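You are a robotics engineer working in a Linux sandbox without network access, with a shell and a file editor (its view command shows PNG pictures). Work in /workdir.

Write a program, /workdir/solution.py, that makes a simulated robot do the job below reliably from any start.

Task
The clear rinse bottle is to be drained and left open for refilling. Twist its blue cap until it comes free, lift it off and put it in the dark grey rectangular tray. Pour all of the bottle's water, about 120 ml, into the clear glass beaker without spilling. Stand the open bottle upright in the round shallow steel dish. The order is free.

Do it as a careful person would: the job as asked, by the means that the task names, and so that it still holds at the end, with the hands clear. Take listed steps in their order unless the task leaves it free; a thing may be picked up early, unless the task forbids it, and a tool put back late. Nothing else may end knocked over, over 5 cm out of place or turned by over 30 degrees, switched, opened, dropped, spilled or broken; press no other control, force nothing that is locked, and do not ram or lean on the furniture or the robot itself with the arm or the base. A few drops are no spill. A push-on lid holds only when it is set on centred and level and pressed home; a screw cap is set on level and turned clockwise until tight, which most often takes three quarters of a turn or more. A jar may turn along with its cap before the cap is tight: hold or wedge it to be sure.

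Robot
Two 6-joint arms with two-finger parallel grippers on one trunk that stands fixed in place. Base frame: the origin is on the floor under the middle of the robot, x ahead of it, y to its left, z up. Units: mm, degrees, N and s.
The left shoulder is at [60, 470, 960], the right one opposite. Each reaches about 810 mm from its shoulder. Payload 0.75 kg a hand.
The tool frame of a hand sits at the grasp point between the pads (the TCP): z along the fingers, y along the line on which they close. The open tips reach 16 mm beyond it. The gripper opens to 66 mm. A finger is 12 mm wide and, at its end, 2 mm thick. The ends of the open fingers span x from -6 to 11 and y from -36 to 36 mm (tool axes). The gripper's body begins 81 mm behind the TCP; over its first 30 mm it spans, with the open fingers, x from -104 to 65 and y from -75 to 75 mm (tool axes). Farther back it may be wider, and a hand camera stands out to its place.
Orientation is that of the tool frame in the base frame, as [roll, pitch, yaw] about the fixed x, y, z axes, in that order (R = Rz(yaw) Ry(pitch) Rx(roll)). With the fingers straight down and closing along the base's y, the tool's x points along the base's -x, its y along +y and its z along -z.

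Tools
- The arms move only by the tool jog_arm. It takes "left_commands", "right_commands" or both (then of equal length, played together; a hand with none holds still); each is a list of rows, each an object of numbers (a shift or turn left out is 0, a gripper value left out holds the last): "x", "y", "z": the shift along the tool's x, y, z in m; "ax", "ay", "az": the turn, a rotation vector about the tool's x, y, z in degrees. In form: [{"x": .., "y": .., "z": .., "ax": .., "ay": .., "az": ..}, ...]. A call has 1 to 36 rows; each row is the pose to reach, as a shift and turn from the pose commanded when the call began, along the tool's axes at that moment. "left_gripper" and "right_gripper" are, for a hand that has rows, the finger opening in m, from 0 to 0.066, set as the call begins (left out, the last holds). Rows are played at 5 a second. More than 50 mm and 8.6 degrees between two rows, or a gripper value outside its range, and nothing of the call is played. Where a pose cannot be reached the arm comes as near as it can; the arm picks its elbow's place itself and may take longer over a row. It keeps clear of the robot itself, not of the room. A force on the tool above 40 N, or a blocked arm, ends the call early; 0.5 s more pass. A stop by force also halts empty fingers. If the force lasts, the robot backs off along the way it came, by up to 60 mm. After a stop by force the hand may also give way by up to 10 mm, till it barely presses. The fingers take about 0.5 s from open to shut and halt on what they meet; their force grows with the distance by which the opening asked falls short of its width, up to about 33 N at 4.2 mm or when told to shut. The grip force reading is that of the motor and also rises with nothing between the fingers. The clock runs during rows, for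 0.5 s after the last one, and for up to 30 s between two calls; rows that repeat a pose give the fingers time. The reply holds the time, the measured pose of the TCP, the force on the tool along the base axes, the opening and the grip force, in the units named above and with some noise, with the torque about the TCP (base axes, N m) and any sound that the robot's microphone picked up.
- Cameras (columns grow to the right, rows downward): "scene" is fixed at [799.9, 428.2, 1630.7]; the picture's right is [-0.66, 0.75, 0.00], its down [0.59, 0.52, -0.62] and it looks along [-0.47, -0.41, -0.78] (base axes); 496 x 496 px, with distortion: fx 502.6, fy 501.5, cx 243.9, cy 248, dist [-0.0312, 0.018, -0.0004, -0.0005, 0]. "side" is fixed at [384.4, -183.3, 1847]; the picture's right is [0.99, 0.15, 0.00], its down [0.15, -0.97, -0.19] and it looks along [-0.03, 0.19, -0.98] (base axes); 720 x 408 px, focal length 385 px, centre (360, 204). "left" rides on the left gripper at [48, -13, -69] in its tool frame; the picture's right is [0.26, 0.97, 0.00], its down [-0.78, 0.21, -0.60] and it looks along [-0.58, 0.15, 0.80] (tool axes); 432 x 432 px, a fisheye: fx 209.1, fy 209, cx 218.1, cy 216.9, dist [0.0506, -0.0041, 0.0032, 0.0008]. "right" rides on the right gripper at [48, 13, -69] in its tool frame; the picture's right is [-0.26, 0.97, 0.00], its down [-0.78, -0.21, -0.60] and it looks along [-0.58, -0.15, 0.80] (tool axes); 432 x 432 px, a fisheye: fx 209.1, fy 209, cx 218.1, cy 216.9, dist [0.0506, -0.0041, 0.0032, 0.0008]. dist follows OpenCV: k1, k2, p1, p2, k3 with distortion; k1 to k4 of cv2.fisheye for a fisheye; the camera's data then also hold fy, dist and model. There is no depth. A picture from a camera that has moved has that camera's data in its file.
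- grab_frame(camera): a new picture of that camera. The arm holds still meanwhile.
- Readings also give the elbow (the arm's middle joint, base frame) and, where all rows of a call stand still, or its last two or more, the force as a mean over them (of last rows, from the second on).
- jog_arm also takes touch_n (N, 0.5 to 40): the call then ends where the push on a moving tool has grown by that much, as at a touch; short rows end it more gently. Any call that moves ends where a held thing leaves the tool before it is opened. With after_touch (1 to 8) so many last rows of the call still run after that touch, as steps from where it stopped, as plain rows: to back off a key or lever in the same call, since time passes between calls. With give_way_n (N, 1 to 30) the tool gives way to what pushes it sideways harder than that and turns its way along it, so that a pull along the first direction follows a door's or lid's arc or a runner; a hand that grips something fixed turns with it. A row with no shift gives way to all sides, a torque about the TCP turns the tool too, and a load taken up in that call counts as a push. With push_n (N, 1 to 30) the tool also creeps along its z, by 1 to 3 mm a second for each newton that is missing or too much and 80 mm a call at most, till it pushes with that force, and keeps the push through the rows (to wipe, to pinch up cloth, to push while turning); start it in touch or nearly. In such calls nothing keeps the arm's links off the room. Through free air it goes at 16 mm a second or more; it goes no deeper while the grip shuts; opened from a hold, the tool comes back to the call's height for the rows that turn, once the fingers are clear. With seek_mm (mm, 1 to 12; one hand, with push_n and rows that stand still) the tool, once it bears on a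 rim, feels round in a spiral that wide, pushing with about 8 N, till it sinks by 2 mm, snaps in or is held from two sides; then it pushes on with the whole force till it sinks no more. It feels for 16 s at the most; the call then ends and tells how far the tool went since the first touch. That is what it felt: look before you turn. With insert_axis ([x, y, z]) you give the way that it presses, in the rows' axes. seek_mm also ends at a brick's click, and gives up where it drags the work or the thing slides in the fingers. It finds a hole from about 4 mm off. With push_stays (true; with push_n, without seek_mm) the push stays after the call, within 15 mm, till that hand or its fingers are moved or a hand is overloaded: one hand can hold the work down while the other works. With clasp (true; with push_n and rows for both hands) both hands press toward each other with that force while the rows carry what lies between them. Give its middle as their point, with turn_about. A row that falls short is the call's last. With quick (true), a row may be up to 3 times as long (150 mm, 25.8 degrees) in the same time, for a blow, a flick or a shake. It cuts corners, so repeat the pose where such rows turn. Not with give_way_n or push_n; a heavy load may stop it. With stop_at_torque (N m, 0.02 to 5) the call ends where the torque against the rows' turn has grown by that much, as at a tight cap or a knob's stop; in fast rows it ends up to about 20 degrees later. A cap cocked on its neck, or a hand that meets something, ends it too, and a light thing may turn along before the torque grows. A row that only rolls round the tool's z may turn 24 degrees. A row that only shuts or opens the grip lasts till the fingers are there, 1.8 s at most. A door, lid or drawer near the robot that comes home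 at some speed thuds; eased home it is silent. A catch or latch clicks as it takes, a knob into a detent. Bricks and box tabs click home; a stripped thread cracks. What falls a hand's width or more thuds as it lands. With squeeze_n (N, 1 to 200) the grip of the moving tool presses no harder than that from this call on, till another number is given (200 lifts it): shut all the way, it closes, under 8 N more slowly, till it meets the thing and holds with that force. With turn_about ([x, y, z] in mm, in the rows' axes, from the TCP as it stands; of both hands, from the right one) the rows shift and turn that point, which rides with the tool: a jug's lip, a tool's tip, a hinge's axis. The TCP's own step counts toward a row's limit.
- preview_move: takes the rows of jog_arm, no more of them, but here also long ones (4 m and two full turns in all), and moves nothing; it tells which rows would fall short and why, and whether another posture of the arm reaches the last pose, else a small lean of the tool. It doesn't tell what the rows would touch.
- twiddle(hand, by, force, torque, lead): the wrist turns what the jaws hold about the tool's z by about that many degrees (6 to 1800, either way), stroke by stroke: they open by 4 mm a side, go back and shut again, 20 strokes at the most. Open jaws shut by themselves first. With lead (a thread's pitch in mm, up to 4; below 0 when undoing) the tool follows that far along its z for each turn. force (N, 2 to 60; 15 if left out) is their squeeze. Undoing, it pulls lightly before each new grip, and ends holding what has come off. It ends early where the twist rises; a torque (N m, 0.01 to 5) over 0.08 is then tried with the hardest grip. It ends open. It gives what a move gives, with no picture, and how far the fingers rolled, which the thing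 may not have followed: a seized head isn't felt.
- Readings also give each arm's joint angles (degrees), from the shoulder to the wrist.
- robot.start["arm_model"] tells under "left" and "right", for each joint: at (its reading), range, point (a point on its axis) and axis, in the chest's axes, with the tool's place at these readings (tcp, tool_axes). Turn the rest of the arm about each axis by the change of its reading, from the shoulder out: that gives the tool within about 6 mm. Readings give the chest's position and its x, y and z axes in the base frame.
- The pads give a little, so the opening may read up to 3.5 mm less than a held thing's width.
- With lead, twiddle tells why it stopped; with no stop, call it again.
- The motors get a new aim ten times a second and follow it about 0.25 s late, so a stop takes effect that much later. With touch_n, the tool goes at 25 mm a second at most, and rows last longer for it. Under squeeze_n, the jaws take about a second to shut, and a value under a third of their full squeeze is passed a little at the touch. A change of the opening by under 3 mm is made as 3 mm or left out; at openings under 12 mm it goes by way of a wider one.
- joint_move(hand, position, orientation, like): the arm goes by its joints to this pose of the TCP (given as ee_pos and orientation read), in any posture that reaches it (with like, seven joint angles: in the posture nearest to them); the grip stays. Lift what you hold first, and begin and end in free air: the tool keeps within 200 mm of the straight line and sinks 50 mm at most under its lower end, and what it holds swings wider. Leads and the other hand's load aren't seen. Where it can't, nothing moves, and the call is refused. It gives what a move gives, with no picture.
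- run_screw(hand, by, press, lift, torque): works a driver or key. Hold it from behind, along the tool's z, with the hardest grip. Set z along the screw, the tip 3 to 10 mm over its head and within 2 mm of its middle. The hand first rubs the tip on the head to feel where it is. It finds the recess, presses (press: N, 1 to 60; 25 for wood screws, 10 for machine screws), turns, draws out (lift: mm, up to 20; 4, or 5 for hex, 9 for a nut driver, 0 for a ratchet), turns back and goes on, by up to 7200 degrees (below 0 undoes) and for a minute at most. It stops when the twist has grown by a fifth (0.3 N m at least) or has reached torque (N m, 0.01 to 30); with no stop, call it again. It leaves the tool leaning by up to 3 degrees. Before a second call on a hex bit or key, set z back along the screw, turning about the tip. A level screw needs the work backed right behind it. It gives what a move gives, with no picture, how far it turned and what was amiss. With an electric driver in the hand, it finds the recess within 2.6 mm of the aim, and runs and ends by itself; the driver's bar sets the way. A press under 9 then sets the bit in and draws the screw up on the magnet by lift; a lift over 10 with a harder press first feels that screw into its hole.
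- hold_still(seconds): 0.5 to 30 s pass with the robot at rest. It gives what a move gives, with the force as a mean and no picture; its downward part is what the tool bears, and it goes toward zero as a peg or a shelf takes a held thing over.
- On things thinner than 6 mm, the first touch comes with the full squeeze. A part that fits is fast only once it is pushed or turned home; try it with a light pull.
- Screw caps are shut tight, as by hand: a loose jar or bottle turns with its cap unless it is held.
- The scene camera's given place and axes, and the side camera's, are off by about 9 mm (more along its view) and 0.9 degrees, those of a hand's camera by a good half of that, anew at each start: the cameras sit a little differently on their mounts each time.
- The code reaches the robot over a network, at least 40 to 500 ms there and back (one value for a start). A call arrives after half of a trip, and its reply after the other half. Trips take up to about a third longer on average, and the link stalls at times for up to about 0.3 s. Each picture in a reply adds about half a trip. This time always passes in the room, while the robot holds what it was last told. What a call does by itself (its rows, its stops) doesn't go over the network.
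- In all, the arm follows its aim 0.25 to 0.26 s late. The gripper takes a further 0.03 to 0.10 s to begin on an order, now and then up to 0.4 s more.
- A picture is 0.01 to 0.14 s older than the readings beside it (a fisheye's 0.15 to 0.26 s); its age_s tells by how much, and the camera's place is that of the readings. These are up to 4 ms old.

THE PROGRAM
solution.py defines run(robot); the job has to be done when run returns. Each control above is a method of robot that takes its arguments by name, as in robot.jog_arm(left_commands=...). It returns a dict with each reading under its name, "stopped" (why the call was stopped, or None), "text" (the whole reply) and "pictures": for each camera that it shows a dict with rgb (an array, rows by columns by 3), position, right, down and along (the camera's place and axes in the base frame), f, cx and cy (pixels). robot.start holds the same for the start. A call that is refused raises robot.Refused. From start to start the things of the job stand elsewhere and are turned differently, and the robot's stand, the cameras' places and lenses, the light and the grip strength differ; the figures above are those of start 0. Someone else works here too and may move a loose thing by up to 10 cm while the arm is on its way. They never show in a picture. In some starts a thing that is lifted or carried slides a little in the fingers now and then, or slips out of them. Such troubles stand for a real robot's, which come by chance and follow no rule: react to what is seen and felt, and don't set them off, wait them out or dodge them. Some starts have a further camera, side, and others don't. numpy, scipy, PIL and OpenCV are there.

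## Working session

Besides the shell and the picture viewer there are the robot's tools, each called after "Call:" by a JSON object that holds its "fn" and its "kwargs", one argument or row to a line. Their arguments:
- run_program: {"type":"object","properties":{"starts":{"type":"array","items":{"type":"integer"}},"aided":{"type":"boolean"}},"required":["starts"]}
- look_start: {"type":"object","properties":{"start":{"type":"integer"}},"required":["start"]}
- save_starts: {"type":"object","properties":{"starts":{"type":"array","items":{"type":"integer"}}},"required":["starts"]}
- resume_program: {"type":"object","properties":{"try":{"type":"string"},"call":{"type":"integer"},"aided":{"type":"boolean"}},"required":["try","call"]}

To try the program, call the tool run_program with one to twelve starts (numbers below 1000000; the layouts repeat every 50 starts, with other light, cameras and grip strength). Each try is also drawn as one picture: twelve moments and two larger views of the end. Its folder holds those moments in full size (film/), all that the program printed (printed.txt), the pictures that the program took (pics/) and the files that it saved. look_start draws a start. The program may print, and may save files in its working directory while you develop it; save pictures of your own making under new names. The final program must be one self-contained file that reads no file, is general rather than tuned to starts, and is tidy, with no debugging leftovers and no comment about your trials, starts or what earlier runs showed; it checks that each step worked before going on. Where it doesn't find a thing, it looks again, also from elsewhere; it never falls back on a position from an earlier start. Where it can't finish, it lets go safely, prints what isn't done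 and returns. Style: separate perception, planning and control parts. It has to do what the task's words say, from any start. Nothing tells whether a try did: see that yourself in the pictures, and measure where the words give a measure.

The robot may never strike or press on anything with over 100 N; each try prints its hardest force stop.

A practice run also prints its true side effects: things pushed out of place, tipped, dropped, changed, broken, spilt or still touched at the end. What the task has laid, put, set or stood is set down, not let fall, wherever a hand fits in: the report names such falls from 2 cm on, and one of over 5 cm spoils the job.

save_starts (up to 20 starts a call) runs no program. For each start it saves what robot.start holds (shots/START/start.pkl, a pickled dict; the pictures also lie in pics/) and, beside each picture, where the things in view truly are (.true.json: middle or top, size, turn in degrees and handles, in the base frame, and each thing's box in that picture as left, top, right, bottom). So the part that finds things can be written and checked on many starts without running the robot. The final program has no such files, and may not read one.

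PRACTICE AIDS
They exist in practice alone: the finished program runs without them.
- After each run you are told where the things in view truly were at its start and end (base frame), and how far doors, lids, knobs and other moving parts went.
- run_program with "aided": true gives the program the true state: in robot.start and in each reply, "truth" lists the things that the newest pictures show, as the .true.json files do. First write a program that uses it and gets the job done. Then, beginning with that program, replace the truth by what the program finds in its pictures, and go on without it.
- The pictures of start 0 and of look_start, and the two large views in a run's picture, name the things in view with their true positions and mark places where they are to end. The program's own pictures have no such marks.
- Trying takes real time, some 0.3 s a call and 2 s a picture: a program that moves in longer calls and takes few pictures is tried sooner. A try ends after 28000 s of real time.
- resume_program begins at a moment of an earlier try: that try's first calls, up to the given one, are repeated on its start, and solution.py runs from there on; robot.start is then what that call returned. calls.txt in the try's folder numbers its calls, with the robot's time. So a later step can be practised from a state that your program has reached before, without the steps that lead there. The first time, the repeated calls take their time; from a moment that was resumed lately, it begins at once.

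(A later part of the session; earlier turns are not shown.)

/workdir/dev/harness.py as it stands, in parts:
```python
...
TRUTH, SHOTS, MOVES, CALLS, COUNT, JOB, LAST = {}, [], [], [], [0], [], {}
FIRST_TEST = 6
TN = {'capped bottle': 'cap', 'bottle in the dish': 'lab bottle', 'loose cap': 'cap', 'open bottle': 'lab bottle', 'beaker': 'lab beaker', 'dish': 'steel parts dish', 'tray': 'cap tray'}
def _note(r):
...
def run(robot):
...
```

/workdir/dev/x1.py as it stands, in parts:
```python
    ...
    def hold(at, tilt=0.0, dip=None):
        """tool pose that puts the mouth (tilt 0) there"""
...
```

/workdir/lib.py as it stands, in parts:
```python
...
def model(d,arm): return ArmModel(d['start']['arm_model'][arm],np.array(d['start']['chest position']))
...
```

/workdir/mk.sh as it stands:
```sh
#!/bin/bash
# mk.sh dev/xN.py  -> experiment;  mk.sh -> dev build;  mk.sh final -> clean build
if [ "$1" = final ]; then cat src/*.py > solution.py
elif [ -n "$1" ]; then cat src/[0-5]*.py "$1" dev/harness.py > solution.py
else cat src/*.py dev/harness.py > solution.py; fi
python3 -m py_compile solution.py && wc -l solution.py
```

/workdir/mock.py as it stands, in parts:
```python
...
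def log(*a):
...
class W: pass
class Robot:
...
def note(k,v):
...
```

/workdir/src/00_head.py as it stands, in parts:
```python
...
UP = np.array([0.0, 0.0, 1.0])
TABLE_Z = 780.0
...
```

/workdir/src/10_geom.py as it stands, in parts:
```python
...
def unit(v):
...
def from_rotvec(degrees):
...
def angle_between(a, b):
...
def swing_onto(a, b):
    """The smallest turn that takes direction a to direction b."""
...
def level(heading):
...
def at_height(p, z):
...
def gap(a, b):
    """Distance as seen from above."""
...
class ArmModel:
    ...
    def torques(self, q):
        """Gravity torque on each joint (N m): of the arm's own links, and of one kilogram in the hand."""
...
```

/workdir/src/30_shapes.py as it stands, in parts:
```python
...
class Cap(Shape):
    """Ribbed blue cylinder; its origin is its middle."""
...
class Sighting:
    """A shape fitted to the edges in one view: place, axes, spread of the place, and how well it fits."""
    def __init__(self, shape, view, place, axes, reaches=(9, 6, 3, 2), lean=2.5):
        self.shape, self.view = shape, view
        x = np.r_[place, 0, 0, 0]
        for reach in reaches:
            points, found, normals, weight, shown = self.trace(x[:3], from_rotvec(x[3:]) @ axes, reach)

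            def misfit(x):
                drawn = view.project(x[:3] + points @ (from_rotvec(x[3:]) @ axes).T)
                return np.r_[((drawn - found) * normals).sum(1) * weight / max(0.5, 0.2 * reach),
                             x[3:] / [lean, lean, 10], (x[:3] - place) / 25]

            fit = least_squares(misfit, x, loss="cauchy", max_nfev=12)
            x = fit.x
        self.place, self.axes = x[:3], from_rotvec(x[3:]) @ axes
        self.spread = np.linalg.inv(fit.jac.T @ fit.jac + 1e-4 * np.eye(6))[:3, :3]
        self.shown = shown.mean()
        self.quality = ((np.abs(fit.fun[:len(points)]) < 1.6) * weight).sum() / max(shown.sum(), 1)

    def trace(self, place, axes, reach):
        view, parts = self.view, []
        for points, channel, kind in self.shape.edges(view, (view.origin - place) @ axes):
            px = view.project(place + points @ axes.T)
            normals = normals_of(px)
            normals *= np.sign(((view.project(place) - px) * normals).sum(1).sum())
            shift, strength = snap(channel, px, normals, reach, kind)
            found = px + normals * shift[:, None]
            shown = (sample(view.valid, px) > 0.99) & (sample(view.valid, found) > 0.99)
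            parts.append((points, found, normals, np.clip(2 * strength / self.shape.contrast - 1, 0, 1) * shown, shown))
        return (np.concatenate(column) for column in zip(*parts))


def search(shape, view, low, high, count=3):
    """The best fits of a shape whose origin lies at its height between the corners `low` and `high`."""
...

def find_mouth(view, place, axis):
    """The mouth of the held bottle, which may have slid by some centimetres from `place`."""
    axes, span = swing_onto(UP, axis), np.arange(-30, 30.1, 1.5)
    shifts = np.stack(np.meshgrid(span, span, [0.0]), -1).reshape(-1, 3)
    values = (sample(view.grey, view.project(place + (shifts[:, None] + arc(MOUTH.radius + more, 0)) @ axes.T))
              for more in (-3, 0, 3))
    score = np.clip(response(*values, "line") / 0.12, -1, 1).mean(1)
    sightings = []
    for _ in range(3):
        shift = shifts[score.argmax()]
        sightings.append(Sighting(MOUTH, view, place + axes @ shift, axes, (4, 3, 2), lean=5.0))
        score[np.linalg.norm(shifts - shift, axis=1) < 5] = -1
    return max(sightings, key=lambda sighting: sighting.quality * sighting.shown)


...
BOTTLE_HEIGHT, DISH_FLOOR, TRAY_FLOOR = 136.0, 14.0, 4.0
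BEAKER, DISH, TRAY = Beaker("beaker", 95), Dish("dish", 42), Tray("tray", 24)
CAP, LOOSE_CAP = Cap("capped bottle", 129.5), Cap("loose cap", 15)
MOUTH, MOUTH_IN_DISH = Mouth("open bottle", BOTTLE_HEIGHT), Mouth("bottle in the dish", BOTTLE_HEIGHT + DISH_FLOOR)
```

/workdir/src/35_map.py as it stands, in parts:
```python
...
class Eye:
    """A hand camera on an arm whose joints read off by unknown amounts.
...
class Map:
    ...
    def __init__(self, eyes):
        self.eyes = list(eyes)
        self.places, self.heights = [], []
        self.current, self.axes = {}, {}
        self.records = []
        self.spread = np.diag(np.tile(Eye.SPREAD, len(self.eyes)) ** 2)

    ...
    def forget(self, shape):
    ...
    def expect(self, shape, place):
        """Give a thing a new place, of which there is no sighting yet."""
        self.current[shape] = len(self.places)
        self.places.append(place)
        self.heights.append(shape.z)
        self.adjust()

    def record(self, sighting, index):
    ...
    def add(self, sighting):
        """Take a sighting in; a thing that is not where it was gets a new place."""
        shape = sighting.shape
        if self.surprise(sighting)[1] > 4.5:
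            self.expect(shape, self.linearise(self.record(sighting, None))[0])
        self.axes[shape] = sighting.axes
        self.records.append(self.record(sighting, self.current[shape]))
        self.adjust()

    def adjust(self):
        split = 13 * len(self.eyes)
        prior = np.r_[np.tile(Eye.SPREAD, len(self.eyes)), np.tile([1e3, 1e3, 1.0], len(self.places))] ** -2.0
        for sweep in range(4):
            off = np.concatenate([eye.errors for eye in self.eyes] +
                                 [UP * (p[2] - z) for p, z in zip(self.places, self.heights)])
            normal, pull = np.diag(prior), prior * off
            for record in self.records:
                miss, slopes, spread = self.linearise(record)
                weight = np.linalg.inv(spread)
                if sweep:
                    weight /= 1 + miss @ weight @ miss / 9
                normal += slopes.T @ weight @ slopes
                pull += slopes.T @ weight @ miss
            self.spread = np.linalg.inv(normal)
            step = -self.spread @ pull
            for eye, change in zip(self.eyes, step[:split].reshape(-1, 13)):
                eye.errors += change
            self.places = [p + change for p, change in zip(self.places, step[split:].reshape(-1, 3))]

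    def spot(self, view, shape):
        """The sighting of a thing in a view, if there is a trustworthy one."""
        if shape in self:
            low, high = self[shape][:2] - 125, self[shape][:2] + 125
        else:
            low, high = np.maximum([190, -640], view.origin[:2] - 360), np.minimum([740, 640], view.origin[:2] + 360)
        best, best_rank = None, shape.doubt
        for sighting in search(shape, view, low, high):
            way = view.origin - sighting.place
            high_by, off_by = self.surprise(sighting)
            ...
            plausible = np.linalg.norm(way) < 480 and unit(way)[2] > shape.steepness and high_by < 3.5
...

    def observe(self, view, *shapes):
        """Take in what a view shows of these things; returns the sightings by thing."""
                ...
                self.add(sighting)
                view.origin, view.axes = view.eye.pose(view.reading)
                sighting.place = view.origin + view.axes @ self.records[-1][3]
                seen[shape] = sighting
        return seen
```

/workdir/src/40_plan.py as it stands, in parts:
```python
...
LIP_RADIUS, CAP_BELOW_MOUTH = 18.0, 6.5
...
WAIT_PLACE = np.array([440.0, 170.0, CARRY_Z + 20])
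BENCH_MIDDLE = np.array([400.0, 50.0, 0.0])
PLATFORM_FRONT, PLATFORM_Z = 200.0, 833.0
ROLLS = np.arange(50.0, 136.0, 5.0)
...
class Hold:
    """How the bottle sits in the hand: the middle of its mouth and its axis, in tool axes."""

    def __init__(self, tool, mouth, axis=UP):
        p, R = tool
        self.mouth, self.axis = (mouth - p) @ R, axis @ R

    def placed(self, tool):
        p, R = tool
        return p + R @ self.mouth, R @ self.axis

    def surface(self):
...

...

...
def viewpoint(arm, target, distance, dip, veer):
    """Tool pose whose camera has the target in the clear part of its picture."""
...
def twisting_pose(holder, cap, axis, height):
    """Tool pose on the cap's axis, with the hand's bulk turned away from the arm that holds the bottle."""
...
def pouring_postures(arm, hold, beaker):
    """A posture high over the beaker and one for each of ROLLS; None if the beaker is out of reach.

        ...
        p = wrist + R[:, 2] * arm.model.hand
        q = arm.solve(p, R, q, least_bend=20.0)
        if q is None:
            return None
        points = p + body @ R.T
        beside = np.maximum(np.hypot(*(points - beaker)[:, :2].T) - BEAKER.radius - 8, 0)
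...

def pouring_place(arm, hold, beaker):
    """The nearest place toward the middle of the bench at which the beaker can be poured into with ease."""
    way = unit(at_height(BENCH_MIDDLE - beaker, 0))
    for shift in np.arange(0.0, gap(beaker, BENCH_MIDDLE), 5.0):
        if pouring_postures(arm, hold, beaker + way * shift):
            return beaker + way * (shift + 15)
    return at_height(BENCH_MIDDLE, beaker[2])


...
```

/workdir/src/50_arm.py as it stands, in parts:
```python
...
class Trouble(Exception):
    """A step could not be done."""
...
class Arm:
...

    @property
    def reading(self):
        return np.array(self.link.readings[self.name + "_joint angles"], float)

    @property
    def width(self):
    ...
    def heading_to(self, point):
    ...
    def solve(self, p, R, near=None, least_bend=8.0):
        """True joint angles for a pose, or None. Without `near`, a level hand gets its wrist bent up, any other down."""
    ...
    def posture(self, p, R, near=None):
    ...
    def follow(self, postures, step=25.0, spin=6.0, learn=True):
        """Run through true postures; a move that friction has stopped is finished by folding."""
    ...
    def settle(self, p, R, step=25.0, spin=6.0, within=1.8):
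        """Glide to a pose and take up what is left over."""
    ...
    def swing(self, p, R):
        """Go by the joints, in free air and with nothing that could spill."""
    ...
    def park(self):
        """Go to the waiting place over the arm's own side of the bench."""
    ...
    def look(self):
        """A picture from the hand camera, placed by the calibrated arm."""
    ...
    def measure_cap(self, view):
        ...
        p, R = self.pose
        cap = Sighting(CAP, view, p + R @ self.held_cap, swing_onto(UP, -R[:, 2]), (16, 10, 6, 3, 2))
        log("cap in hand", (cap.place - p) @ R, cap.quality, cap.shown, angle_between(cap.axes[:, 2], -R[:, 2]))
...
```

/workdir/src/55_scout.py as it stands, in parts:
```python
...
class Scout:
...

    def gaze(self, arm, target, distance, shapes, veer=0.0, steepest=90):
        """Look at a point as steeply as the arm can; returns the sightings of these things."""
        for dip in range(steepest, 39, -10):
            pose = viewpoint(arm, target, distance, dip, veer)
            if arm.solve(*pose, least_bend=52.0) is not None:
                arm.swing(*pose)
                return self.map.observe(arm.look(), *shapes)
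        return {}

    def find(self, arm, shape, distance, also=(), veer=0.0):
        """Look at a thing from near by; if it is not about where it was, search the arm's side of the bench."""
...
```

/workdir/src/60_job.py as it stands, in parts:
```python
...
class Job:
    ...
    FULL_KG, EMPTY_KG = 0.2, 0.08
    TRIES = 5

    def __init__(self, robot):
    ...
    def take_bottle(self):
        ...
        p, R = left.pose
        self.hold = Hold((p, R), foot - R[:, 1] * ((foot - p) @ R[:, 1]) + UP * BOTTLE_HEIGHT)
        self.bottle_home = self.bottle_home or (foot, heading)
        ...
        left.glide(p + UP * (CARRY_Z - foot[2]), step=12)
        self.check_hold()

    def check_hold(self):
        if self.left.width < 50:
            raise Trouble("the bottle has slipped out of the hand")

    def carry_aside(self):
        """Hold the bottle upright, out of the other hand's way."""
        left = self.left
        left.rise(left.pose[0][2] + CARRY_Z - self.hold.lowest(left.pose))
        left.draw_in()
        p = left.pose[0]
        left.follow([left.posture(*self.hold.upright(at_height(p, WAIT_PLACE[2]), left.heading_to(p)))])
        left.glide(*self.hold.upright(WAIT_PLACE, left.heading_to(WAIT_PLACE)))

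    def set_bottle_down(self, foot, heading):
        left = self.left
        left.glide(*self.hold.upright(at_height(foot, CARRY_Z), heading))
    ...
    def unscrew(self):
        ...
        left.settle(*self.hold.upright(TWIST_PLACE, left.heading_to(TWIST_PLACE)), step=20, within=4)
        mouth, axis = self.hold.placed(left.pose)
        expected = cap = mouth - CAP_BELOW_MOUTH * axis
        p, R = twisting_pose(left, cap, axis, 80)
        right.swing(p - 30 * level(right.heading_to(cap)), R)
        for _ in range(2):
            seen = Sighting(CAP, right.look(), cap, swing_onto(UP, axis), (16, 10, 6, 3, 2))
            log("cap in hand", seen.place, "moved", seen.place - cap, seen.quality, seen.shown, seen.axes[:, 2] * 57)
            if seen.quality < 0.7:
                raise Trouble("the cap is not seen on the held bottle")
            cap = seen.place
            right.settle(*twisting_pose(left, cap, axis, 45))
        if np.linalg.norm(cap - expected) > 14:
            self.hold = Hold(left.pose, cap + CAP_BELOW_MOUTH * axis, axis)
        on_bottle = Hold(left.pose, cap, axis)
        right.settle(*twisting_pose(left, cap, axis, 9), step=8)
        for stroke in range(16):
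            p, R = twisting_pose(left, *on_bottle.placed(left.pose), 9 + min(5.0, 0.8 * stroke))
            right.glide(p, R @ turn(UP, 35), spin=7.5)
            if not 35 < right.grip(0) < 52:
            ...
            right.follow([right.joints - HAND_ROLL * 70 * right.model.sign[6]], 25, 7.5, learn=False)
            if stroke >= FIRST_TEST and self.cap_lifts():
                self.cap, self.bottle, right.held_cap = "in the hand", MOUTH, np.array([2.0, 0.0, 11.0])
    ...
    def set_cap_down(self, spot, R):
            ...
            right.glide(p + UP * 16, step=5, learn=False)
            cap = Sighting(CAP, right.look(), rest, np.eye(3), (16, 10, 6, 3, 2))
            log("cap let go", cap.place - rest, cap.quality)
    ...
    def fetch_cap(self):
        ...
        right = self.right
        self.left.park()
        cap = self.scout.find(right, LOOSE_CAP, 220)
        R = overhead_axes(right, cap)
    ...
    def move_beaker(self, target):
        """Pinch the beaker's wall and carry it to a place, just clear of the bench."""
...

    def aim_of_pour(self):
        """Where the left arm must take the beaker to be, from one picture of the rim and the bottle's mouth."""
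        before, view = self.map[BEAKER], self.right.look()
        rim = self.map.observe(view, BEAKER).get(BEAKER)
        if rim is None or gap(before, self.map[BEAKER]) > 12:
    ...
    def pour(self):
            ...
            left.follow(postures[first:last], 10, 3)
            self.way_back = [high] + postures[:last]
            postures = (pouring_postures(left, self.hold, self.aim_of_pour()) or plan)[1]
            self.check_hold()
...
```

View /workdir/view/a.png

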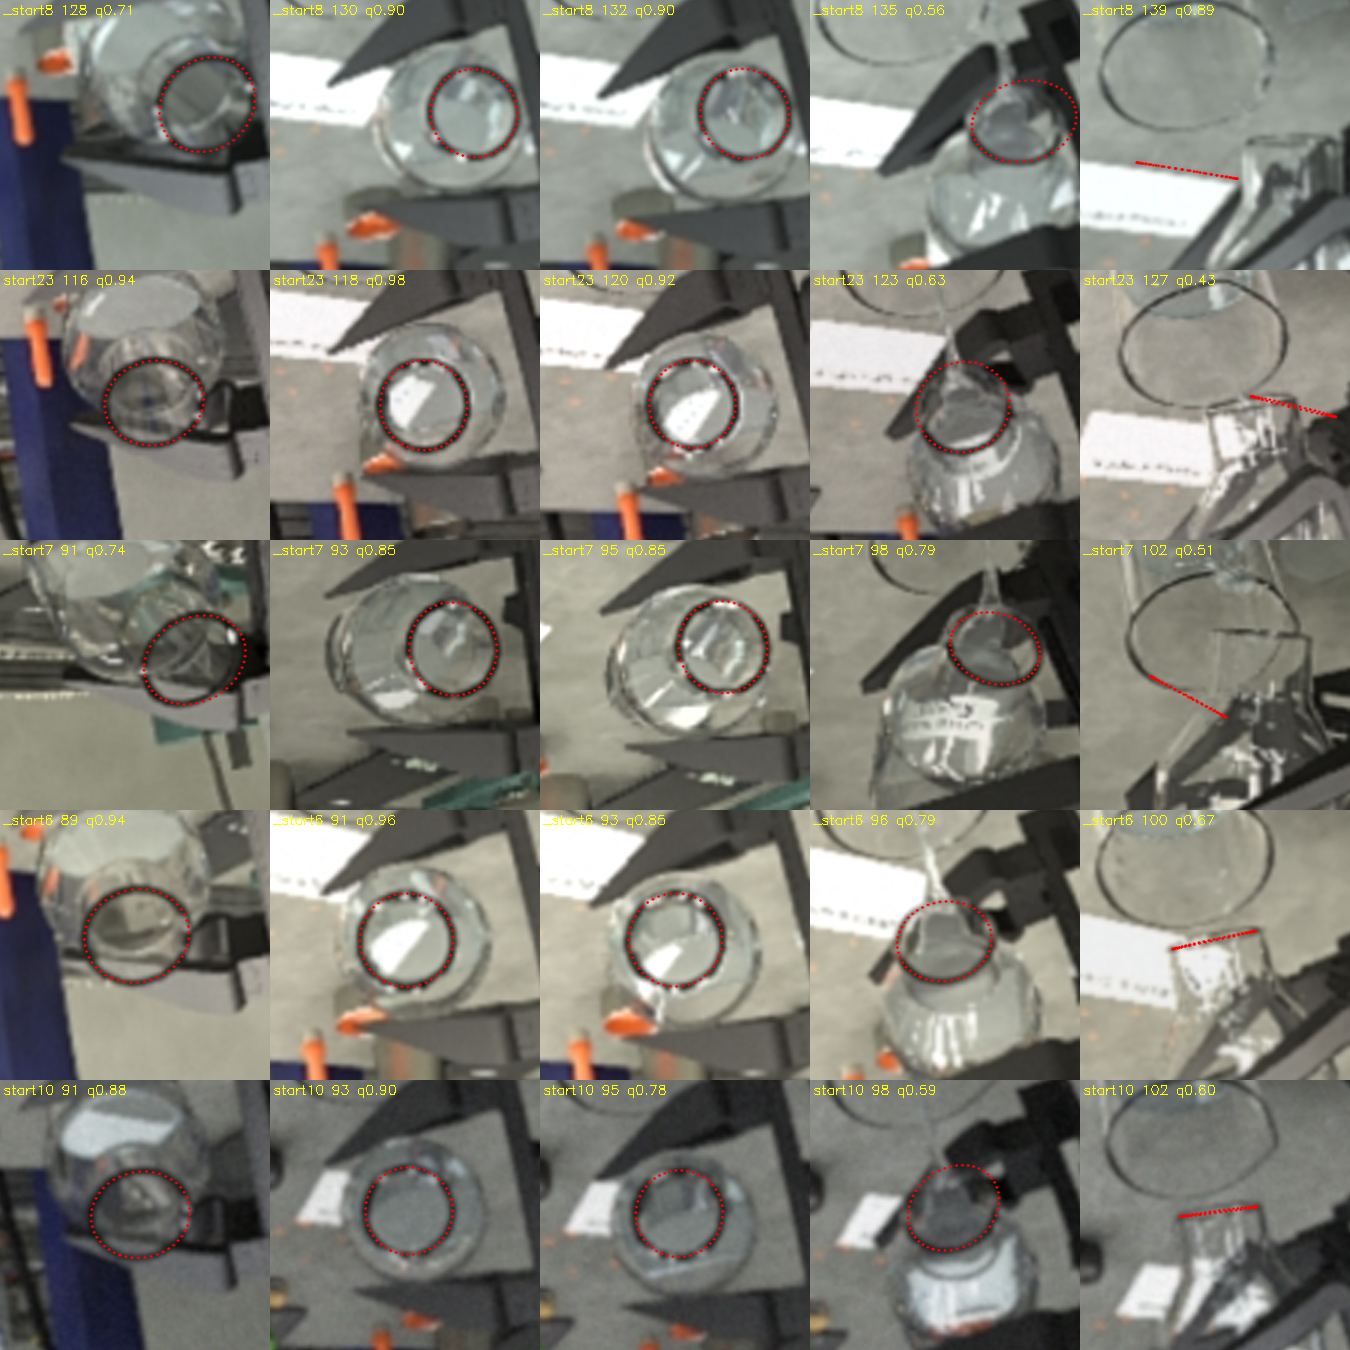

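```bash
cd /workdir; python3 - <<'EOF'
def edit(p, pairs):
    s=open(p).read()
    for a,b in pairs:
        assert s.count(a)==1,(p,a,s.count(a))
        s=s.replace(a,b)
    open(p,'w').write(s)

edit('src/30_shapes.py',[('''def find_mouth(''','''def track_cap(view, place, axis=UP):
    """The cap, fitted from a guess that may be a centimetre or two off."""
    return Sighting(CAP, view, place, swing_onto(UP, axis), (16, 10, 6, 3, 2))


def find_held_cap(view, place, axis):
    """The cap on the held bottle, as seen from above."""
    found = search(Cap("held cap", place[2] - TABLE_Z), view, place - 60, place + 60, 1)
    return max([track_cap(view, guess, axis) for guess in [place] + [sighting.place for sighting in found]],
               key=lambda sighting: sighting.quality * sighting.shown)


def find_mouth(''')])

edit('src/35_map.py',[
('''        self.places, self.heights = [], []
''','''        self.places = []
        self.heights = []  # what is known of each place's height: its value and its spread
'''),
('''        self.heights.append(shape.z)
        self.adjust()
''','''        self.heights.append((shape.z, 1.0))
        self.adjust()
'''),
('''    def adjust(self):
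        split = 13 * len(self.eyes)
        prior = np.r_[np.tile(Eye.SPREAD, len(self.eyes)), np.tile([1e3, 1e3, 1.0], len(self.places))] ** -2.0
''','''    def tie(self, sighting, eye, reading, place, blur):
        """Link the arms by a thing that one sees and the other holds at `place`; returns where it was seen."""
        origin, axes = eye.pose(reading)
        self.records += [(eye, reading, len(self.places), (place - origin) @ axes, np.eye(3) * blur ** 2),
                         self.record(sighting, len(self.places))]
        self.places.append(place)
        self.heights.append((place[2], 1e3))
        self.adjust()
        return self.renew(sighting)

    def renew(self, sighting):
        """Place the newest sighting and its view by the adjusted arm."""
        view = sighting.view
        view.origin, view.axes = view.eye.pose(view.reading)
        sighting.place = view.origin + view.axes @ self.records[-1][3]
        return sighting.place

    def adjust(self):
        split = 13 * len(self.eyes)
        prior = np.concatenate([Eye.SPREAD] * len(self.eyes) + [[1e3, 1e3, spread] for _, spread in self.heights]) ** -2.0
'''),
('for p, z in zip(self.places, self.heights)]','for p, (z, _) in zip(self.places, self.heights)]'),
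('''        best, best_rank = None, shape.doubt
        for sighting in search(shape, view, low, high):
''','''        found = search(shape, view, low, high)
        if shape is CAP and shape in self:
            found.append(track_cap(view, self[shape]))
        best, best_rank = None, shape.doubt
        for sighting in found:
'''),
('''                view.origin, view.axes = view.eye.pose(view.reading)
                sighting.place = view.origin + view.axes @ self.records[-1][3]
                seen[shape] = sighting
''','''                self.renew(sighting)
                seen[shape] = sighting
'''),
])

edit('src/40_plan.py',[
('''    def __init__(self, tool, mouth, axis=UP):
        p, R = tool
        self.mouth, self.axis = (mouth - p) @ R, axis @ R

    def placed(self, tool):
        p, R = tool
        return p + R @ self.mouth, R @ self.axis
''','''    DEEPER_PER_WIDTH = 3.7

    def __init__(self, tool, mouth, width):
        p, R = tool
        self.mouth, self.axis = (mouth - p) @ R, UP @ R
        self.width, self.slid = width, 0.0

    def feel(self, width):
        """A bottle that slides goes deeper between the flaring fingers, and they shut a little."""
        if self.width - width > 0.5:
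            deeper = self.DEEPER_PER_WIDTH * (self.width - width)
            self.mouth, self.width, self.slid = self.mouth - UP * deeper, width, self.slid + deeper

    def refit(self, tool, mouth):
        """Take the mouth to be where it was seen; a bottle that has slid has also swung about its middle."""
        p, R = tool
        mouth = (mouth - p) @ R
        if self.slid:
            self.axis = unit(self.axis + UP * (mouth - self.mouth)[2] / (BOTTLE_HEIGHT / 2))
        self.mouth = mouth

    def placed(self, tool, below_mouth=0.0):
        """A point on the bottle's axis, and the axis."""
        p, R = tool
        return p + R @ (self.mouth - below_mouth * self.axis), R @ self.axis
'''),
('''in tool axes."""

    DEEPER''','''in tool axes."""
    DEEPER'''),
('''BENCH_MIDDLE = np.array([400.0, 50.0, 0.0])
''','''POUR_REACH = 690.0  # farther out, the shoulder is too weak to raise the full bottle
BEAKER_LEEWAY = 42.0
'''),
('''def pouring_place(arm, hold, beaker):
    """The nearest place toward the middle of the bench at which the beaker can be poured into with ease."""
    way = unit(at_height(BENCH_MIDDLE - beaker, 0))
    for shift in np.arange(0.0, gap(beaker, BENCH_MIDDLE), 5.0):
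        if pouring_postures(arm, hold, beaker + way * shift):
            return beaker + way * (shift + 15)
    return at_height(BENCH_MIDDLE, beaker[2])
''','''def pouring_place(arm, beaker):
    """Where a beaker that stands too far from the pouring arm should go: if that will do, only as far as it may stay."""
    excess = gap(beaker, arm.model.shoulder) - POUR_REACH
    shift = excess + 15 if excess > BEAKER_LEEWAY - 8 else min(excess + 15, BEAKER_LEEWAY - 5)
    return beaker - shift * level(arm.heading_to(beaker))
'''),
])

edit('src/50_arm.py',[
('''Sighting(CAP, view, p + R @ self.held_cap, swing_onto(UP, -R[:, 2]), (16, 10, 6, 3, 2))''','''track_cap(view, p + R @ self.held_cap, -R[:, 2])'''),
])

edit('src/60_job.py',[
('''foot - R[:, 1] * ((foot - p) @ R[:, 1]) + UP * BOTTLE_HEIGHT)''','''foot - R[:, 1] * ((foot - p) @ R[:, 1]) + UP * BOTTLE_HEIGHT, left.width)'''),
('''            raise Trouble("the bottle has slipped out of the hand")
''','''            raise Trouble("the bottle has slipped out of the hand")
        self.hold.feel(self.left.width)

    def refit_hold(self, sighting, below_mouth):
        """Take in the right camera's sighting of a point on the held bottle's axis."""
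        left = self.left
        expected, _ = self.hold.placed(left.pose, below_mouth)
        seen = self.map.tie(sighting, left.eye, left.reading, expected, 3.5 + self.hold.slid)
        log("  refit", sighting.shape.name, "q%.2f" % sighting.quality, "left over", (seen - self.hold.placed(left.pose, below_mouth)[0]) @ left.pose[1], "slid", self.hold.slid)
        self.hold.refit(left.pose, seen + below_mouth * self.hold.placed(left.pose)[1])
'''),
('''        mouth, axis = self.hold.placed(left.pose)
        expected = cap = mouth - CAP_BELOW_MOUTH * axis
        p, R = twisting_pose(left, cap, axis, 80)
        right.swing(p - 30 * level(right.heading_to(cap)), R)
        for _ in range(2):
            seen = Sighting(CAP, right.look(), cap, swing_onto(UP, axis), (16, 10, 6, 3, 2))
            log("cap in hand", seen.place, "moved", seen.place - cap, seen.quality, seen.shown, seen.axes[:, 2] * 57)
            if seen.quality < 0.7:
                raise Trouble("the cap is not seen on the held bottle")
            cap = seen.place
            right.settle(*twisting_pose(left, cap, axis, 45))
        if np.linalg.norm(cap - expected) > 14:
            self.hold = Hold(left.pose, cap + CAP_BELOW_MOUTH * axis, axis)
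        on_bottle = Hold(left.pose, cap, axis)
        right.settle(*twisting_pose(left, cap, axis, 9), step=8)
        for stroke in range(16):
            p, R = twisting_pose(left, *on_bottle.placed(left.pose), 9 + min(5.0, 0.8 * stroke))
''','''        self.check_hold()

        def over_cap(height):
            return twisting_pose(left, *self.hold.placed(left.pose, CAP_BELOW_MOUTH), height)

        p, R = over_cap(80)
        right.swing(p - 30 * level(right.heading_to(p)), R)
        for height, step in ((45, 25), (9, 8)):
            seen = find_held_cap(right.look(), *self.hold.placed(left.pose, CAP_BELOW_MOUTH))
            if seen.quality < 0.7:
                raise Trouble("the cap is not seen on the held bottle")
            self.refit_hold(seen, CAP_BELOW_MOUTH)
            right.settle(*over_cap(45))
        right.settle(*over_cap(9), step=8)
        for stroke in range(16):
            p, R = over_cap(9 + min(5.0, 0.8 * stroke))
'''),
('for height, step in ((45, 25), (9, 8)):','for _ in range(2):'),
('if stroke >= FIRST_TEST and','if stroke >= self.FIRM_STROKES and'),
('''    TRIES = 5
''','''    FIRM_STROKES = 6  # the cap is not tried with a pull before so many strokes
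    TRIES = 5
'''),
('''Sighting(CAP, right.look(), rest, np.eye(3), (16, 10, 6, 3, 2))''','''track_cap(right.look(), rest)'''),
('''> 25:
            self.left.park()''','''> BEAKER_LEEWAY:
            self.left.park()'''),
])
s=open('src/60_job.py').read()
a=s.index('    def aim_of_pour(self):'); b=s.index('        self.way_back = [high] + postures\n')
s=s[:a]+'''    def aim_pour(self):
        """Plan the pour from one picture of the beaker's rim and the bottle's mouth."""
        self.check_hold()
        view = self.right.look()
        mouth = find_mouth(view, *self.hold.placed(self.left.pose))
        if mouth.quality > 0.7:
            self.refit_hold(mouth, 0.0)
        before = self.map[BEAKER]
        rim = self.map.observe(view, BEAKER).get(BEAKER)
        if rim is None:
            self.map.forget(BEAKER)
        if rim is None or gap(before, self.map[BEAKER]) > 15:
            raise Trouble("the beaker is not where it was")
        log("  rim", rim.place - self.map[BEAKER], "mouth q%.2f" % mouth.quality)
        ray = unit(rim.place - view.origin)
        return pouring_postures(self.left, self.hold, rim.place + 0.5 * ray * ((self.map[BEAKER] - rim.place) @ ray))

    def pour(self):
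        """Tip the bottle slowly about its lip, low over the beaker, till no more water comes."""
        left, right = self.left, self.right
        if BEAKER not in self.map:
            self.scout.find(right, BEAKER, 220)
        beaker = self.map[BEAKER]
        if gap(beaker, left.model.shoulder) > POUR_REACH + 6 * (self.beaker_home is not None):
            self.beaker_home = beaker if self.beaker_home is None else self.beaker_home
            self.carry_aside()
            self.move_beaker(pouring_place(left, beaker))
            return right.park()
        high, _ = pouring_postures(left, self.hold, beaker)
        self.way_back = [high]
        left.follow([high], 20, 4)
        self.scout.turn_to(right, beaker, 270, steepest=55)
        for first, last in ((0, 3), (2, 4)):
            _, postures = self.aim_pour()
            self.way_back = [high] + postures[:last]
            left.follow(postures[first:last], 10, 3)
        _, postures = self.aim_pour()
'''+s[b:]
open('src/60_job.py','w').write(s)

edit('src/40_plan.py',[
('''and one for each of ROLLS; None if the beaker is out of reach.''','''and one for each of ROLLS.'''),
('''        q = arm.solve(p, R, q, least_bend=20.0)
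        if q is None:
            return None
''','''        q = arm.posture(p, R, q)
'''),
])
edit('src/55_scout.py',[
('''    def gaze(self, arm, target, distance, shapes, veer=0.0, steepest=90):
        """Look at a point as steeply as the arm can; returns the sightings of these things."""
        for dip in range(steepest, 39, -10):
            pose = viewpoint(arm, target, distance, dip, veer)
            if arm.solve(*pose, least_bend=52.0) is not None:
                arm.swing(*pose)
                return self.map.observe(arm.look(), *shapes)
        return {}
''','''    @staticmethod
    def turn_to(arm, target, distance, veer=0.0, steepest=90):
        """Point the camera at a place as steeply as the arm can; tells whether it could."""
        for dip in range(steepest, 39, -10):
            pose = viewpoint(arm, target, distance, dip, veer)
            if arm.solve(*pose, least_bend=52.0) is not None:
                arm.swing(*pose)
                return True
        return False

    def gaze(self, arm, target, distance, shapes, veer=0.0):
        """Look at a place; returns the sightings of these things."""
        return self.map.observe(arm.look(), *shapes) if self.turn_to(arm, target, distance, veer) else {}
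'''),
])
EOF
./mk.sh; cat mock.py
```

```text
1613 solution.py
"""Kinematic dry run: reach, visibility and logic on all layouts.  mock.py [-v] [-m thing] starts"""
import sys,glob,pickle,builtins,traceback
from truth import truth,start as start_of
for f in sorted(glob.glob('src/*.py')): exec(compile(open(f).read(),f,'exec'))
np.set_printoptions(precision=0,suppress=True,linewidth=200)
args=sys.argv[1:]; V='-v' in args; args=[a for a in args if a!='-v']; MOVE=None
if '-m' in args: i=args.index('-m'); MOVE=args[i+1]; del args[i:i+2]
import os; FIRST_TEST=6; TRACE=os.environ.get('TRACE')
def log(*a):
    if V: builtins.print(*a)
OUT=[]
def print(*a): OUT.append(' '.join(map(str,a)))
class W: pass
class Robot:
    class Refused(Exception): pass
    def __init__(s,n): s.start=start_of(n)
    def hold_still(s,**k): return {}
    def grab_frame(s,camera): return {'pictures':{camera:s.start['pictures'][camera]}}
def setq(arm,q):
    arm.link.readings[arm.name+'_joint angles']=list(q-arm.eye.errors[:7]); p,R=arm.pose
    for n,(a,loc,ax) in list(W.held.items()):
        if a is arm: W.pos[n]=p+R@loc; W.axis[n]=R@ax
    if W.capped: W.pos['cap']=W.pos['mouth']-6.5*W.axis['mouth']
    pts=p+HAND_CORNERS@R.T
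    if 'mouth' in W.held and W.held['mouth'][0] is arm and W.job.hold: pts=np.vstack([pts,p+W.job.hold.surface()@R.T])
    b=W.pos['beaker']
    if W.step not in ('move_beaker',): note('beaker',np.hypot(np.maximum(np.hypot(*(pts-b)[:,:2].T)-35,0),np.maximum(pts[:,2]-b[2],0)).min())
    hp=p+HAND_CORNERS@R.T
    note('table',hp[:,2].min()-780); note('plat',np.maximum(pts[:,0]-200,pts[:,2]-833).min())
    other=W.job.left if arm is W.job.right else W.job.right; p2,R2=other.pose
    if W.step!='unscrew':
        o=np.vstack([p2+HAND_CORNERS@R2.T]+([p2+W.job.hold.surface()@R2.T] if other is W.job.left and W.job.hold else []))
        if W.step!='stow_cap' or arm.pose[0][1]<-230: note('hands',np.linalg.norm(pts[:,None]-o[None],axis=2).min())
    if 'mouth' not in W.held and W.step not in('take_bottle','stand_bottle'):
        m=W.pos['mouth']; note('bottle',np.hypot(np.maximum(np.hypot(*(hp-m)[:,:2].T)-35,0),np.maximum(hp[:,2]-m[2]-6,0)).min())
    if not W.poured and not W.capped and 'mouth' in W.held and angle_between(W.axis['mouth'],UP)>62 and gap(W.pos['mouth'],b)>30: note('SPILL',0)
    if angle_between(W.axis['mouth'],UP)>120: W.poured=True
def note(k,v):
    if v<W.clear.get(k,(1e9,))[0]: W.clear[k]=(round(float(v)),W.step,W.line)
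def follow(s,postures,step=25,spin=6,learn=True):
    W.line=s.name[0]+':'+'>'.join(f.name for f in traceback.extract_stack() if f.filename.startswith('src/') )[8:]+str([f.lineno for f in traceback.extract_stack() if '60_' in f.filename][-1]); q0=s.joints; path=s.thread(postures,20,6); W.calls+=1
    for a,b in zip([q0]+list(path),path):
        if b[1]-a[1]<-0.15 and b[3]-a[3]>0.15: note('retract',a[3]-s.model.crank)
        setq(s,b)
        if V and W.step==TRACE: builtins.print('   ',s.name,b,s.pose[0],round(angle_between(W.axis['mouth'],UP)))
    s.aim=s.reading
Arm.trace=follow
def aim_at(s,q): follow(s,[q])
Arm.aim_at=aim_at
def lower(s,p,R,start=10): s.glide(p+UP*start,R); s.glide(p,R)
Arm.lower=lower
def grip(s,w):
    p,R=s.pose; got=w
    if w>0:
        for n in [n for n,h in W.held.items() if h[0] is s]: del W.held[n]
    else:
        for n,c,width,r in (('mouth',W.pos['mouth']-54*W.axis['mouth'],62,30),('cap',W.pos['cap'],45,18),('beaker',W.pos['beaker'],2,42)):
            if np.linalg.norm(c-p)<r:
                got=width
                if n=='cap' and W.capped:
                    W.strokes+=1
                    if W.strokes<7: break
                    W.capped=False
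                W.held[n]=(s,(W.pos[n]-p)@R,W.axis[n]@R); break
    s.link.readings[s.name+'_width']=got; return got
Arm.grip=grip
VC={}
def look(s):
    import copy
    if s.name not in VC: VC[s.name]=View(s.link.robot.start['pictures'][s.name])
    v=copy.copy(VC[s.name]); v.valid=v.valid.copy(); r=s.link.robot.start; W.pics+=1
    R=Rotation.from_euler('xyz',r[s.name+'_orientation'],degrees=True).as_matrix()
    s.eye.mount=(R.T@(v.origin-r[s.name+'_ee_pos']),R.T@v.axes)
    v.eye,v.reading=s.eye,s.reading; v.origin,v.axes=s.eye.pose(v.reading); v.hide_fingers(*s.pose,s.width); return v
Arm.look=look
KEY={Cap:'cap',Beaker:'beaker',Mouth:'mouth',Dish:'dish',Tray:'tray'}
class Sighting:
    def __init__(s,shape,view,place,axes,reaches=None,lean=None):
        n=KEY[type(shape)]; s.shape,s.view,s.place=shape,view,W.pos[n].copy(); s.axes=turn(UP,W.yaw) if n=='tray' else swing_onto(UP,W.axis[n])
        pts=np.vstack([c for c,_,_ in shape.edges(view,(view.origin-s.place)@s.axes)])
        s.shown=view.sees(s.place+pts@s.axes.T).mean(); s.spread=np.eye(3); s.quality=0.95 if np.linalg.norm(place-s.place)<25 and s.shown>0.3 else 0.2
def search(shape,view,low,high):
    n=KEY[type(shape)]; c=W.pos[n]
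    if n=='mouth' and W.capped: return []
    return [Sighting(shape,view,c,None)] if np.all(c[:2]>low) and np.all(c[:2]<high) and abs(c[2]-shape.z)<20 else []
def adj(s):
    s.spread=np.eye(26+3*len(s.places))*0.01
    if s.records: r=s.records[-1]; s.places[r[2]]=s.linearise(r[:2]+(None,)+r[3:])[0]
Map.adjust=adj
def stream_shows(*a): return False
for _n in ("survey","take_bottle","unscrew","stow_cap","pour","stand_bottle","recover","move_beaker","return_beaker","fetch_cap","give_up"):
    def wrap_(name):
        f=getattr(Job,name)
        def g(s,*a,**k):
            old=W.step; W.step=name; W.job=s; W.steps.append(name); log('STEP',name)
            trig={'take_bottle':'mouth','stow_cap':'tray','pour':'beaker','stand_bottle':'dish'}.get(name)
            if MOVE and trig==MOVE and not W.moved:
                W.moved=True
                for _ in range(100):
                    c=W.pos[MOVE]+level(rng.uniform(0,360))*rng.uniform(60,100); rad={'mouth':40,'tray':100,'beaker':40,'dish':80}
                    if c[0]>min(W.pos[MOVE][0],300) and all(gap(c,W.pos[o])>rad[o]+rad[MOVE]+10 for o in rad if o!=MOVE and o not in W.held): W.pos[MOVE]=c; break
                if W.capped: W.pos['cap']=W.pos['mouth']-6.5*UP
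            try: return f(s,*a,**k)
            finally:
                if name=='move_beaker': W.step=old
        g.__name__=name; setattr(Job,name,g)
    wrap_(_n)
LIM={'beaker':9,'table':8,'plat':12,'hands':35,'bottle':25,'retract':44,'SPILL':1}
for n in map(int,args or range(50)):
    T={**truth(n+50 if n<10 else n),**truth(n)}; rng=np.random.default_rng(n)
    def c(name,alt,z,d):
        t=T.get(name) or T.get(alt); return at_height((t.get('centre') or t['top']) if t else d,z)
    W.pos=dict(mouth=c('lab bottle','',916,None),cap=c('lab bottle','',909.5,None),beaker=c('lab beaker','',875,None),dish=c('steel parts dish','nut dish_top',822,(400,300)),tray=c('cap tray','cap tray_top',804,(390,-330)))
    W.yaw=T.get('cap tray',{'yaw':0})['yaw']; W.axis={k:UP for k in W.pos}; W.held={}; W.capped=True; W.poured=W.moved=False; W.strokes=W.calls=W.pics=0; W.clear={}; W.step=''; W.steps=[]; OUT.clear(); VC.clear()
    try: run(Robot(n))
    except Exception: OUT.append(traceback.format_exc()[-400:])
    tight={k:v for k,v in W.clear.items() if v[0]<LIM[k]}
    ok=gap(W.pos['cap'],W.pos['tray'])<20 and gap(W.pos['mouth'],W.pos['dish'])<20 and W.poured
    notes=[o[:110] for o in OUT if not o.startswith('Done')]
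    if not ok or tight or notes or V: builtins.print(n,'ok' if ok else 'FAIL',W.calls,W.pics,tight,notes[:3],len(notes),W.pos[MOVE] if MOVE else '')
```

```bash
cd /workdir; cat > ed.py <<'EOF'
def edit(p, pairs):
    s=open(p).read()
    for a,b in pairs:
        assert s.count(a)==1,(p,a,s.count(a))
        s=s.replace(a,b)
    open(p,'w').write(s)
def between(p,a,b,new):
    s=open(p).read(); i=s.index(a); j=s.index(b,i) if b else len(s)
    open(p,'w').write(s[:i]+new+s[j:])
EOF
python3 - <<'EOF'
from ed import *
edit('src/30_shapes.py',[
('''        self.place, self.axes = x[:3], from_rotvec(x[3:]) @ axes
''','''        self.local, self.axes = (x[:3] - view.origin) @ view.axes, from_rotvec(x[3:]) @ axes
'''),
('''    def trace(self, place, axes, reach):''','''    @property
    def place(self):
        return self.view.origin + self.view.axes @ self.local

    def trace(self, place, axes, reach):'''),
])
edit('src/35_map.py',[
('''        view = sighting.view
        local = (sighting.place - view.origin) @ view.axes
''','''        view, local = sighting.view, sighting.local
'''),
('''        self.records.append(self.record(sighting, self.current[shape]))
        self.adjust()
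''','''        self.take_in(sighting, self.current[shape])
'''),
('''                self.renew(sighting)
''',''),
])
between('src/35_map.py','    def tie(','    def adjust(','''    def tie(self, sighting, eye, reading, place, blur):
        """Link the arms by a thing that one of them sees and the other holds at `place`."""
        origin, axes = eye.pose(reading)
        self.records.append((eye, reading, len(self.places), (place - origin) @ axes, np.eye(3) * blur ** 2))
        self.places.append(place)
        self.heights.append((place[2], 1e3))
        self.take_in(sighting, len(self.places) - 1)

    def take_in(self, sighting, index):
        self.records.append(self.record(sighting, index))
        self.adjust()
        view = sighting.view
        view.origin, view.axes = view.eye.pose(view.reading)

''')
edit('src/60_job.py',[
('''        seen = self.map.tie(sighting, left.eye, left.reading, expected, 3.5 + self.hold.slid)
''','''        self.map.tie(sighting, left.eye, left.reading, expected, 3.5 + self.hold.slid)
'''),
('(seen - self.hold.placed','(sighting.place - self.hold.placed'),
('self.hold.refit(left.pose, seen + below','self.hold.refit(left.pose, sighting.place + below'),
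('''        view = self.right.look()
        mouth = find_mouth(view, *self.hold.placed(self.left.pose))
        if mouth.quality > 0.7:
            self.refit_hold(mouth, 0.0)
        before = self.map[BEAKER]
''','''        before, view = self.map[BEAKER], self.right.look()
'''),
('''        log("  rim",''','''        mouth = find_mouth(view, *self.hold.placed(self.left.pose))
        if mouth.quality > 0.7:
            self.refit_hold(mouth, 0.0)
        log("  rim",'''),
])
edit('mock.py',[
('def search(shape,view,low,high):','def find_mouth(view,place,axis): return Sighting(MOUTH,view,place,None)\ndef search(shape,view,low,high,count=3):'),
("s.spread=np.eye(3); s.quality","s.local=(s.place-view.origin)@view.axes; s.spread=np.eye(3); s.quality"),
("    if angle_between(W.axis['mouth'],UP)>120","    own,held=arm.model.torques(arm.joints); note('weak',100*(11.45-own[1]-0.77*arm.load*held[1]))\n    if angle_between(W.axis['mouth'],UP)>120"),
("LIM={","LIM={'weak':0,"),
("and W.poured\n","and W.poured and gap(W.pos['beaker'],b0)<45+100*(MOVE=='beaker')\n"),
("    try: run(Robot(n))","    b0=W.pos['beaker'].copy()\n    try: run(Robot(n))"),
])
edit('dev/harness.py',[('FIRST_TEST = 6\n',''),("TN = {","TN = {'held cap': 'cap', ")])
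EOF
./mk.sh; time python3 mock.py
```

```text
1609 solution.py
0 FAIL 23 12 {} ['_held_cap\n    found = search(Cap("held cap", place[2] - TABLE_Z), view, place - 60, place + 60, 1)\n  File "/wo'] 1 
1 FAIL 23 12 {} ['_held_cap\n    found = search(Cap("held cap", place[2] - TABLE_Z), view, place - 60, place + 60, 1)\n  File "/wo'] 1 
2 FAIL 21 12 {} ['_held_cap\n    found = search(Cap("held cap", place[2] - TABLE_Z), view, place - 60, place + 60, 1)\n  File "/wo'] 1 
3 FAIL 21 12 {} ['_held_cap\n    found = search(Cap("held cap", place[2] - TABLE_Z), view, place - 60, place + 60, 1)\n  File "/wo'] 1 
4 FAIL 23 12 {} ['_held_cap\n    found = search(Cap("held cap", place[2] - TABLE_Z), view, place - 60, place + 60, 1)\n  File "/wo'] 1 
5 FAIL 23 12 {} ['_held_cap\n    found = search(Cap("held cap", place[2] - TABLE_Z), view, place - 60, place + 60, 1)\n  File "/wo'] 1 
6 FAIL 21 12 {} ['_held_cap\n    found = search(Cap("held cap", place[2] - TABLE_Z), view, place - 60, place + 60, 1)\n  File "/wo'] 1 
7 FAIL 23 12 {} ['_held_cap\n    found = search(Cap("held cap", place[2] - TABLE_Z), view, place - 60, place + 60, 1)\n  File "/wo'] 1 
8 FAIL 21 12 {} ['_held_cap\n    found = search(Cap("held cap", place[2] - TABLE_Z), view, place - 60, place + 60, 1)\n  File "/wo'] 1 
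9 FAIL 23 12 {} ['_held_cap\n    found = search(Cap("held cap", place[2] - TABLE_Z), view, place - 60, place + 60, 1)\n  File "/wo'] 1 
10 FAIL 21 12 {} ['_held_cap\n    found = search(Cap("held cap", place[2] - TABLE_Z), view, place - 60, place + 60, 1)\n  File "/wo'] 1 
11 FAIL 21 12 {} ['_held_cap\n    found = search(Cap("held cap", place[2] - TABLE_Z), view, place - 60, place + 60, 1)\n  File "/wo'] 1 
12 FAIL 23 12 {} ['_held_cap\n    found = search(Cap("held cap", place[2] - TABLE_Z), view, place - 60, place + 60, 1)\n  File "/wo'] 1 
13 FAIL 21 12 {} ['_held_cap\n    found = search(Cap("held cap", place[2] - TABLE_Z), view, place - 60, place + 60, 1)\n  File "/wo'] 1 
14 FAIL 21 12 {} ['_held_cap\n    found = search(Cap("held cap", place[2] - TABLE_Z), view, place - 60, place + 60, 1)\n  File "/wo'] 1 
15 FAIL 25 12 {} ['_held_cap\n    found = search(Cap("held cap", place[2] - TABLE_Z), view, place - 60, place + 60, 1)\n  File "/wo'] 1 
16 FAIL 21 12 {} ['_held_cap\n    found = search(Cap("held cap", place[2] - TABLE_Z), view, place - 60, place + 60, 1)\n  File "/wo'] 1 
17 FAIL 19 12 {} ['_held_cap\n    found = search(Cap("held cap", place[2] - TABLE_Z), view, place - 60, place + 60, 1)\n  File "/wo'] 1 
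18 FAIL 23 12 {} ['_held_cap\n    found = search(Cap("held cap", place[2] - TABLE_Z), view, place - 60, place + 60, 1)\n  File "/wo'] 1 
19 FAIL 21 12 {} ['_held_cap\n    found = search(Cap("held cap", place[2] - TABLE_Z), view, place - 60, place + 60, 1)\n  File "/wo'] 1 
20 FAIL 25 12 {} ['_held_cap\n    found = search(Cap("held cap", place[2] - TABLE_Z), view, place - 60, place + 60, 1)\n  File "/wo'] 1 
21 FAIL 21 12 {} ['_held_cap\n    found = search(Cap("held cap", place[2] - TABLE_Z), view, place - 60, place + 60, 1)\n  File "/wo'] 1 
22 FAIL 28 17 {} ['_held_cap\n    found = search(Cap("held cap", place[2] - TABLE_Z), view, place - 60, place + 60, 1)\n  File "/wo'] 1 
23 FAIL 25 12 {} ['_held_cap\n    found = search(Cap("held cap", place[2] - TABLE_Z), view, place - 60, place + 60, 1)\n  File "/wo'] 1 
24 FAIL 25 12 {} ['_held_cap\n    found = search(Cap("held cap", place[2] - TABLE_Z), view, place - 60, place + 60, 1)\n  File "/wo'] 1 
25 FAIL 23 12 {} ['_held_cap\n    found = search(Cap("held cap", place[2] - TABLE_Z), view, place - 60, place + 60, 1)\n  File "/wo'] 1 
26 FAIL 23 12 {} ['_held_cap\n    found = search(Cap("held cap", place[2] - TABLE_Z), view, place - 60, place + 60, 1)\n  File "/wo'] 1 
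27 FAIL 19 12 {} ['_held_cap\n    found = search(Cap("held cap", place[2] - TABLE_Z), view, place - 60, place + 60, 1)\n  File "/wo'] 1 
28 FAIL 23 12 {} ['_held_cap\n    found = search(Cap("held cap", place[2] - TABLE_Z), view, place - 60, place + 60, 1)\n  File "/wo'] 1 
29 FAIL 21 12 {} ['_held_cap\n    found = search(Cap("held cap", place[2] - TABLE_Z), view, place - 60, place + 60, 1)\n  File "/wo'] 1 
30 FAIL 21 12 {} ['_held_cap\n    found = search(Cap("held cap", place[2] - TABLE_Z), view, place - 60, place + 60, 1)\n  File "/wo'] 1 
31 FAIL 23 12 {} ['_held_cap\n    found = search(Cap("held cap", place[2] - TABLE_Z), view, place - 60, place + 60, 1)\n  File "/wo'] 1 
32 FAIL 21 12 {} ['_held_cap\n    found = search(Cap("held cap", place[2] - TABLE_Z), view, place - 60, place + 60, 1)\n  File "/wo'] 1 
33 FAIL 19 12 {} ['_held_cap\n    found = search(Cap("held cap", place[2] - TABLE_Z), view, place - 60, place + 60, 1)\n  File "/wo'] 1 
34 FAIL 21 12 {} ['_held_cap\n    found = search(Cap("held cap", place[2] - TABLE_Z), view, place - 60, place + 60, 1)\n  File "/wo'] 1 
35 FAIL 23 12 {} ['_held_cap\n    found = search(Cap("held cap", place[2] - TABLE_Z), view, place - 60, place + 60, 1)\n  File "/wo'] 1 
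36 FAIL 25 12 {} ['_held_cap\n    found = search(Cap("held cap", place[2] - TABLE_Z), view, place - 60, place + 60, 1)\n  File "/wo'] 1 
37 FAIL 21 12 {} ['_held_cap\n    found = search(Cap("held cap", place[2] - TABLE_Z), view, place - 60, place + 60, 1)\n  File "/wo'] 1 
38 FAIL 21 12 {} ['_held_cap\n    found = search(Cap("held cap", place[2] - TABLE_Z), view, place - 60, place + 60, 1)\n  File "/wo'] 1 
39 FAIL 23 12 {} ['_held_cap\n    found = search(Cap("held cap", place[2] - TABLE_Z), view, place - 60, place + 60, 1)\n  File "/wo'] 1 
40 FAIL 23 12 {} ['_held_cap\n    found = search(Cap("held cap", place[2] - TABLE_Z), view, place - 60, place + 60, 1)\n  File "/wo'] 1 
41 FAIL 23 12 {} ['_held_cap\n    found = search(Cap("held cap", place[2] - TABLE_Z), view, place - 60, place + 60, 1)\n  File "/wo'] 1 
42 FAIL 23 12 {} ['_held_cap\n    found = search(Cap("held cap", place[2] - TABLE_Z), view, place - 60, place + 60, 1)\n  File "/wo'] 1 
43 FAIL 23 12 {} ['_held_cap\n    found = search(Cap("held cap", place[2] - TABLE_Z), view, place - 60, place + 60, 1)\n  File "/wo'] 1 
44 FAIL 23 12 {} ['_held_cap\n    found = search(Cap("held cap", place[2] - TABLE_Z), view, place - 60, place + 60, 1)\n  File "/wo'] 1 
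45 FAIL 23 12 {} ['_held_cap\n    found = search(Cap("held cap", place[2] - TABLE_Z), view, place - 60, place + 60, 1)\n  File "/wo'] 1 
46 FAIL 19 12 {} ['_held_cap\n    found = search(Cap("held cap", place[2] - TABLE_Z), view, place - 60, place + 60, 1)\n  File "/wo'] 1 
47 FAIL 23 12 {} ['_held_cap\n    found = search(Cap("held cap", place[2] - TABLE_Z), view, place - 60, place + 60, 1)\n  File "/wo'] 1 
48 FAIL 23 12 {} ['_held_cap\n    found = search(Cap("held cap", place[2] - TABLE_Z), view, place - 60, place + 60, 1)\n  File "/wo'] 1 
49 FAIL 23 12 {} ['_held_cap\n    found = search(Cap("held cap", place[2] - TABLE_Z), view, place - 60, place + 60, 1)\n  File "/wo'] 1 
real	0m56.970s
user	0m54.745s
sys	0m2.024s
```

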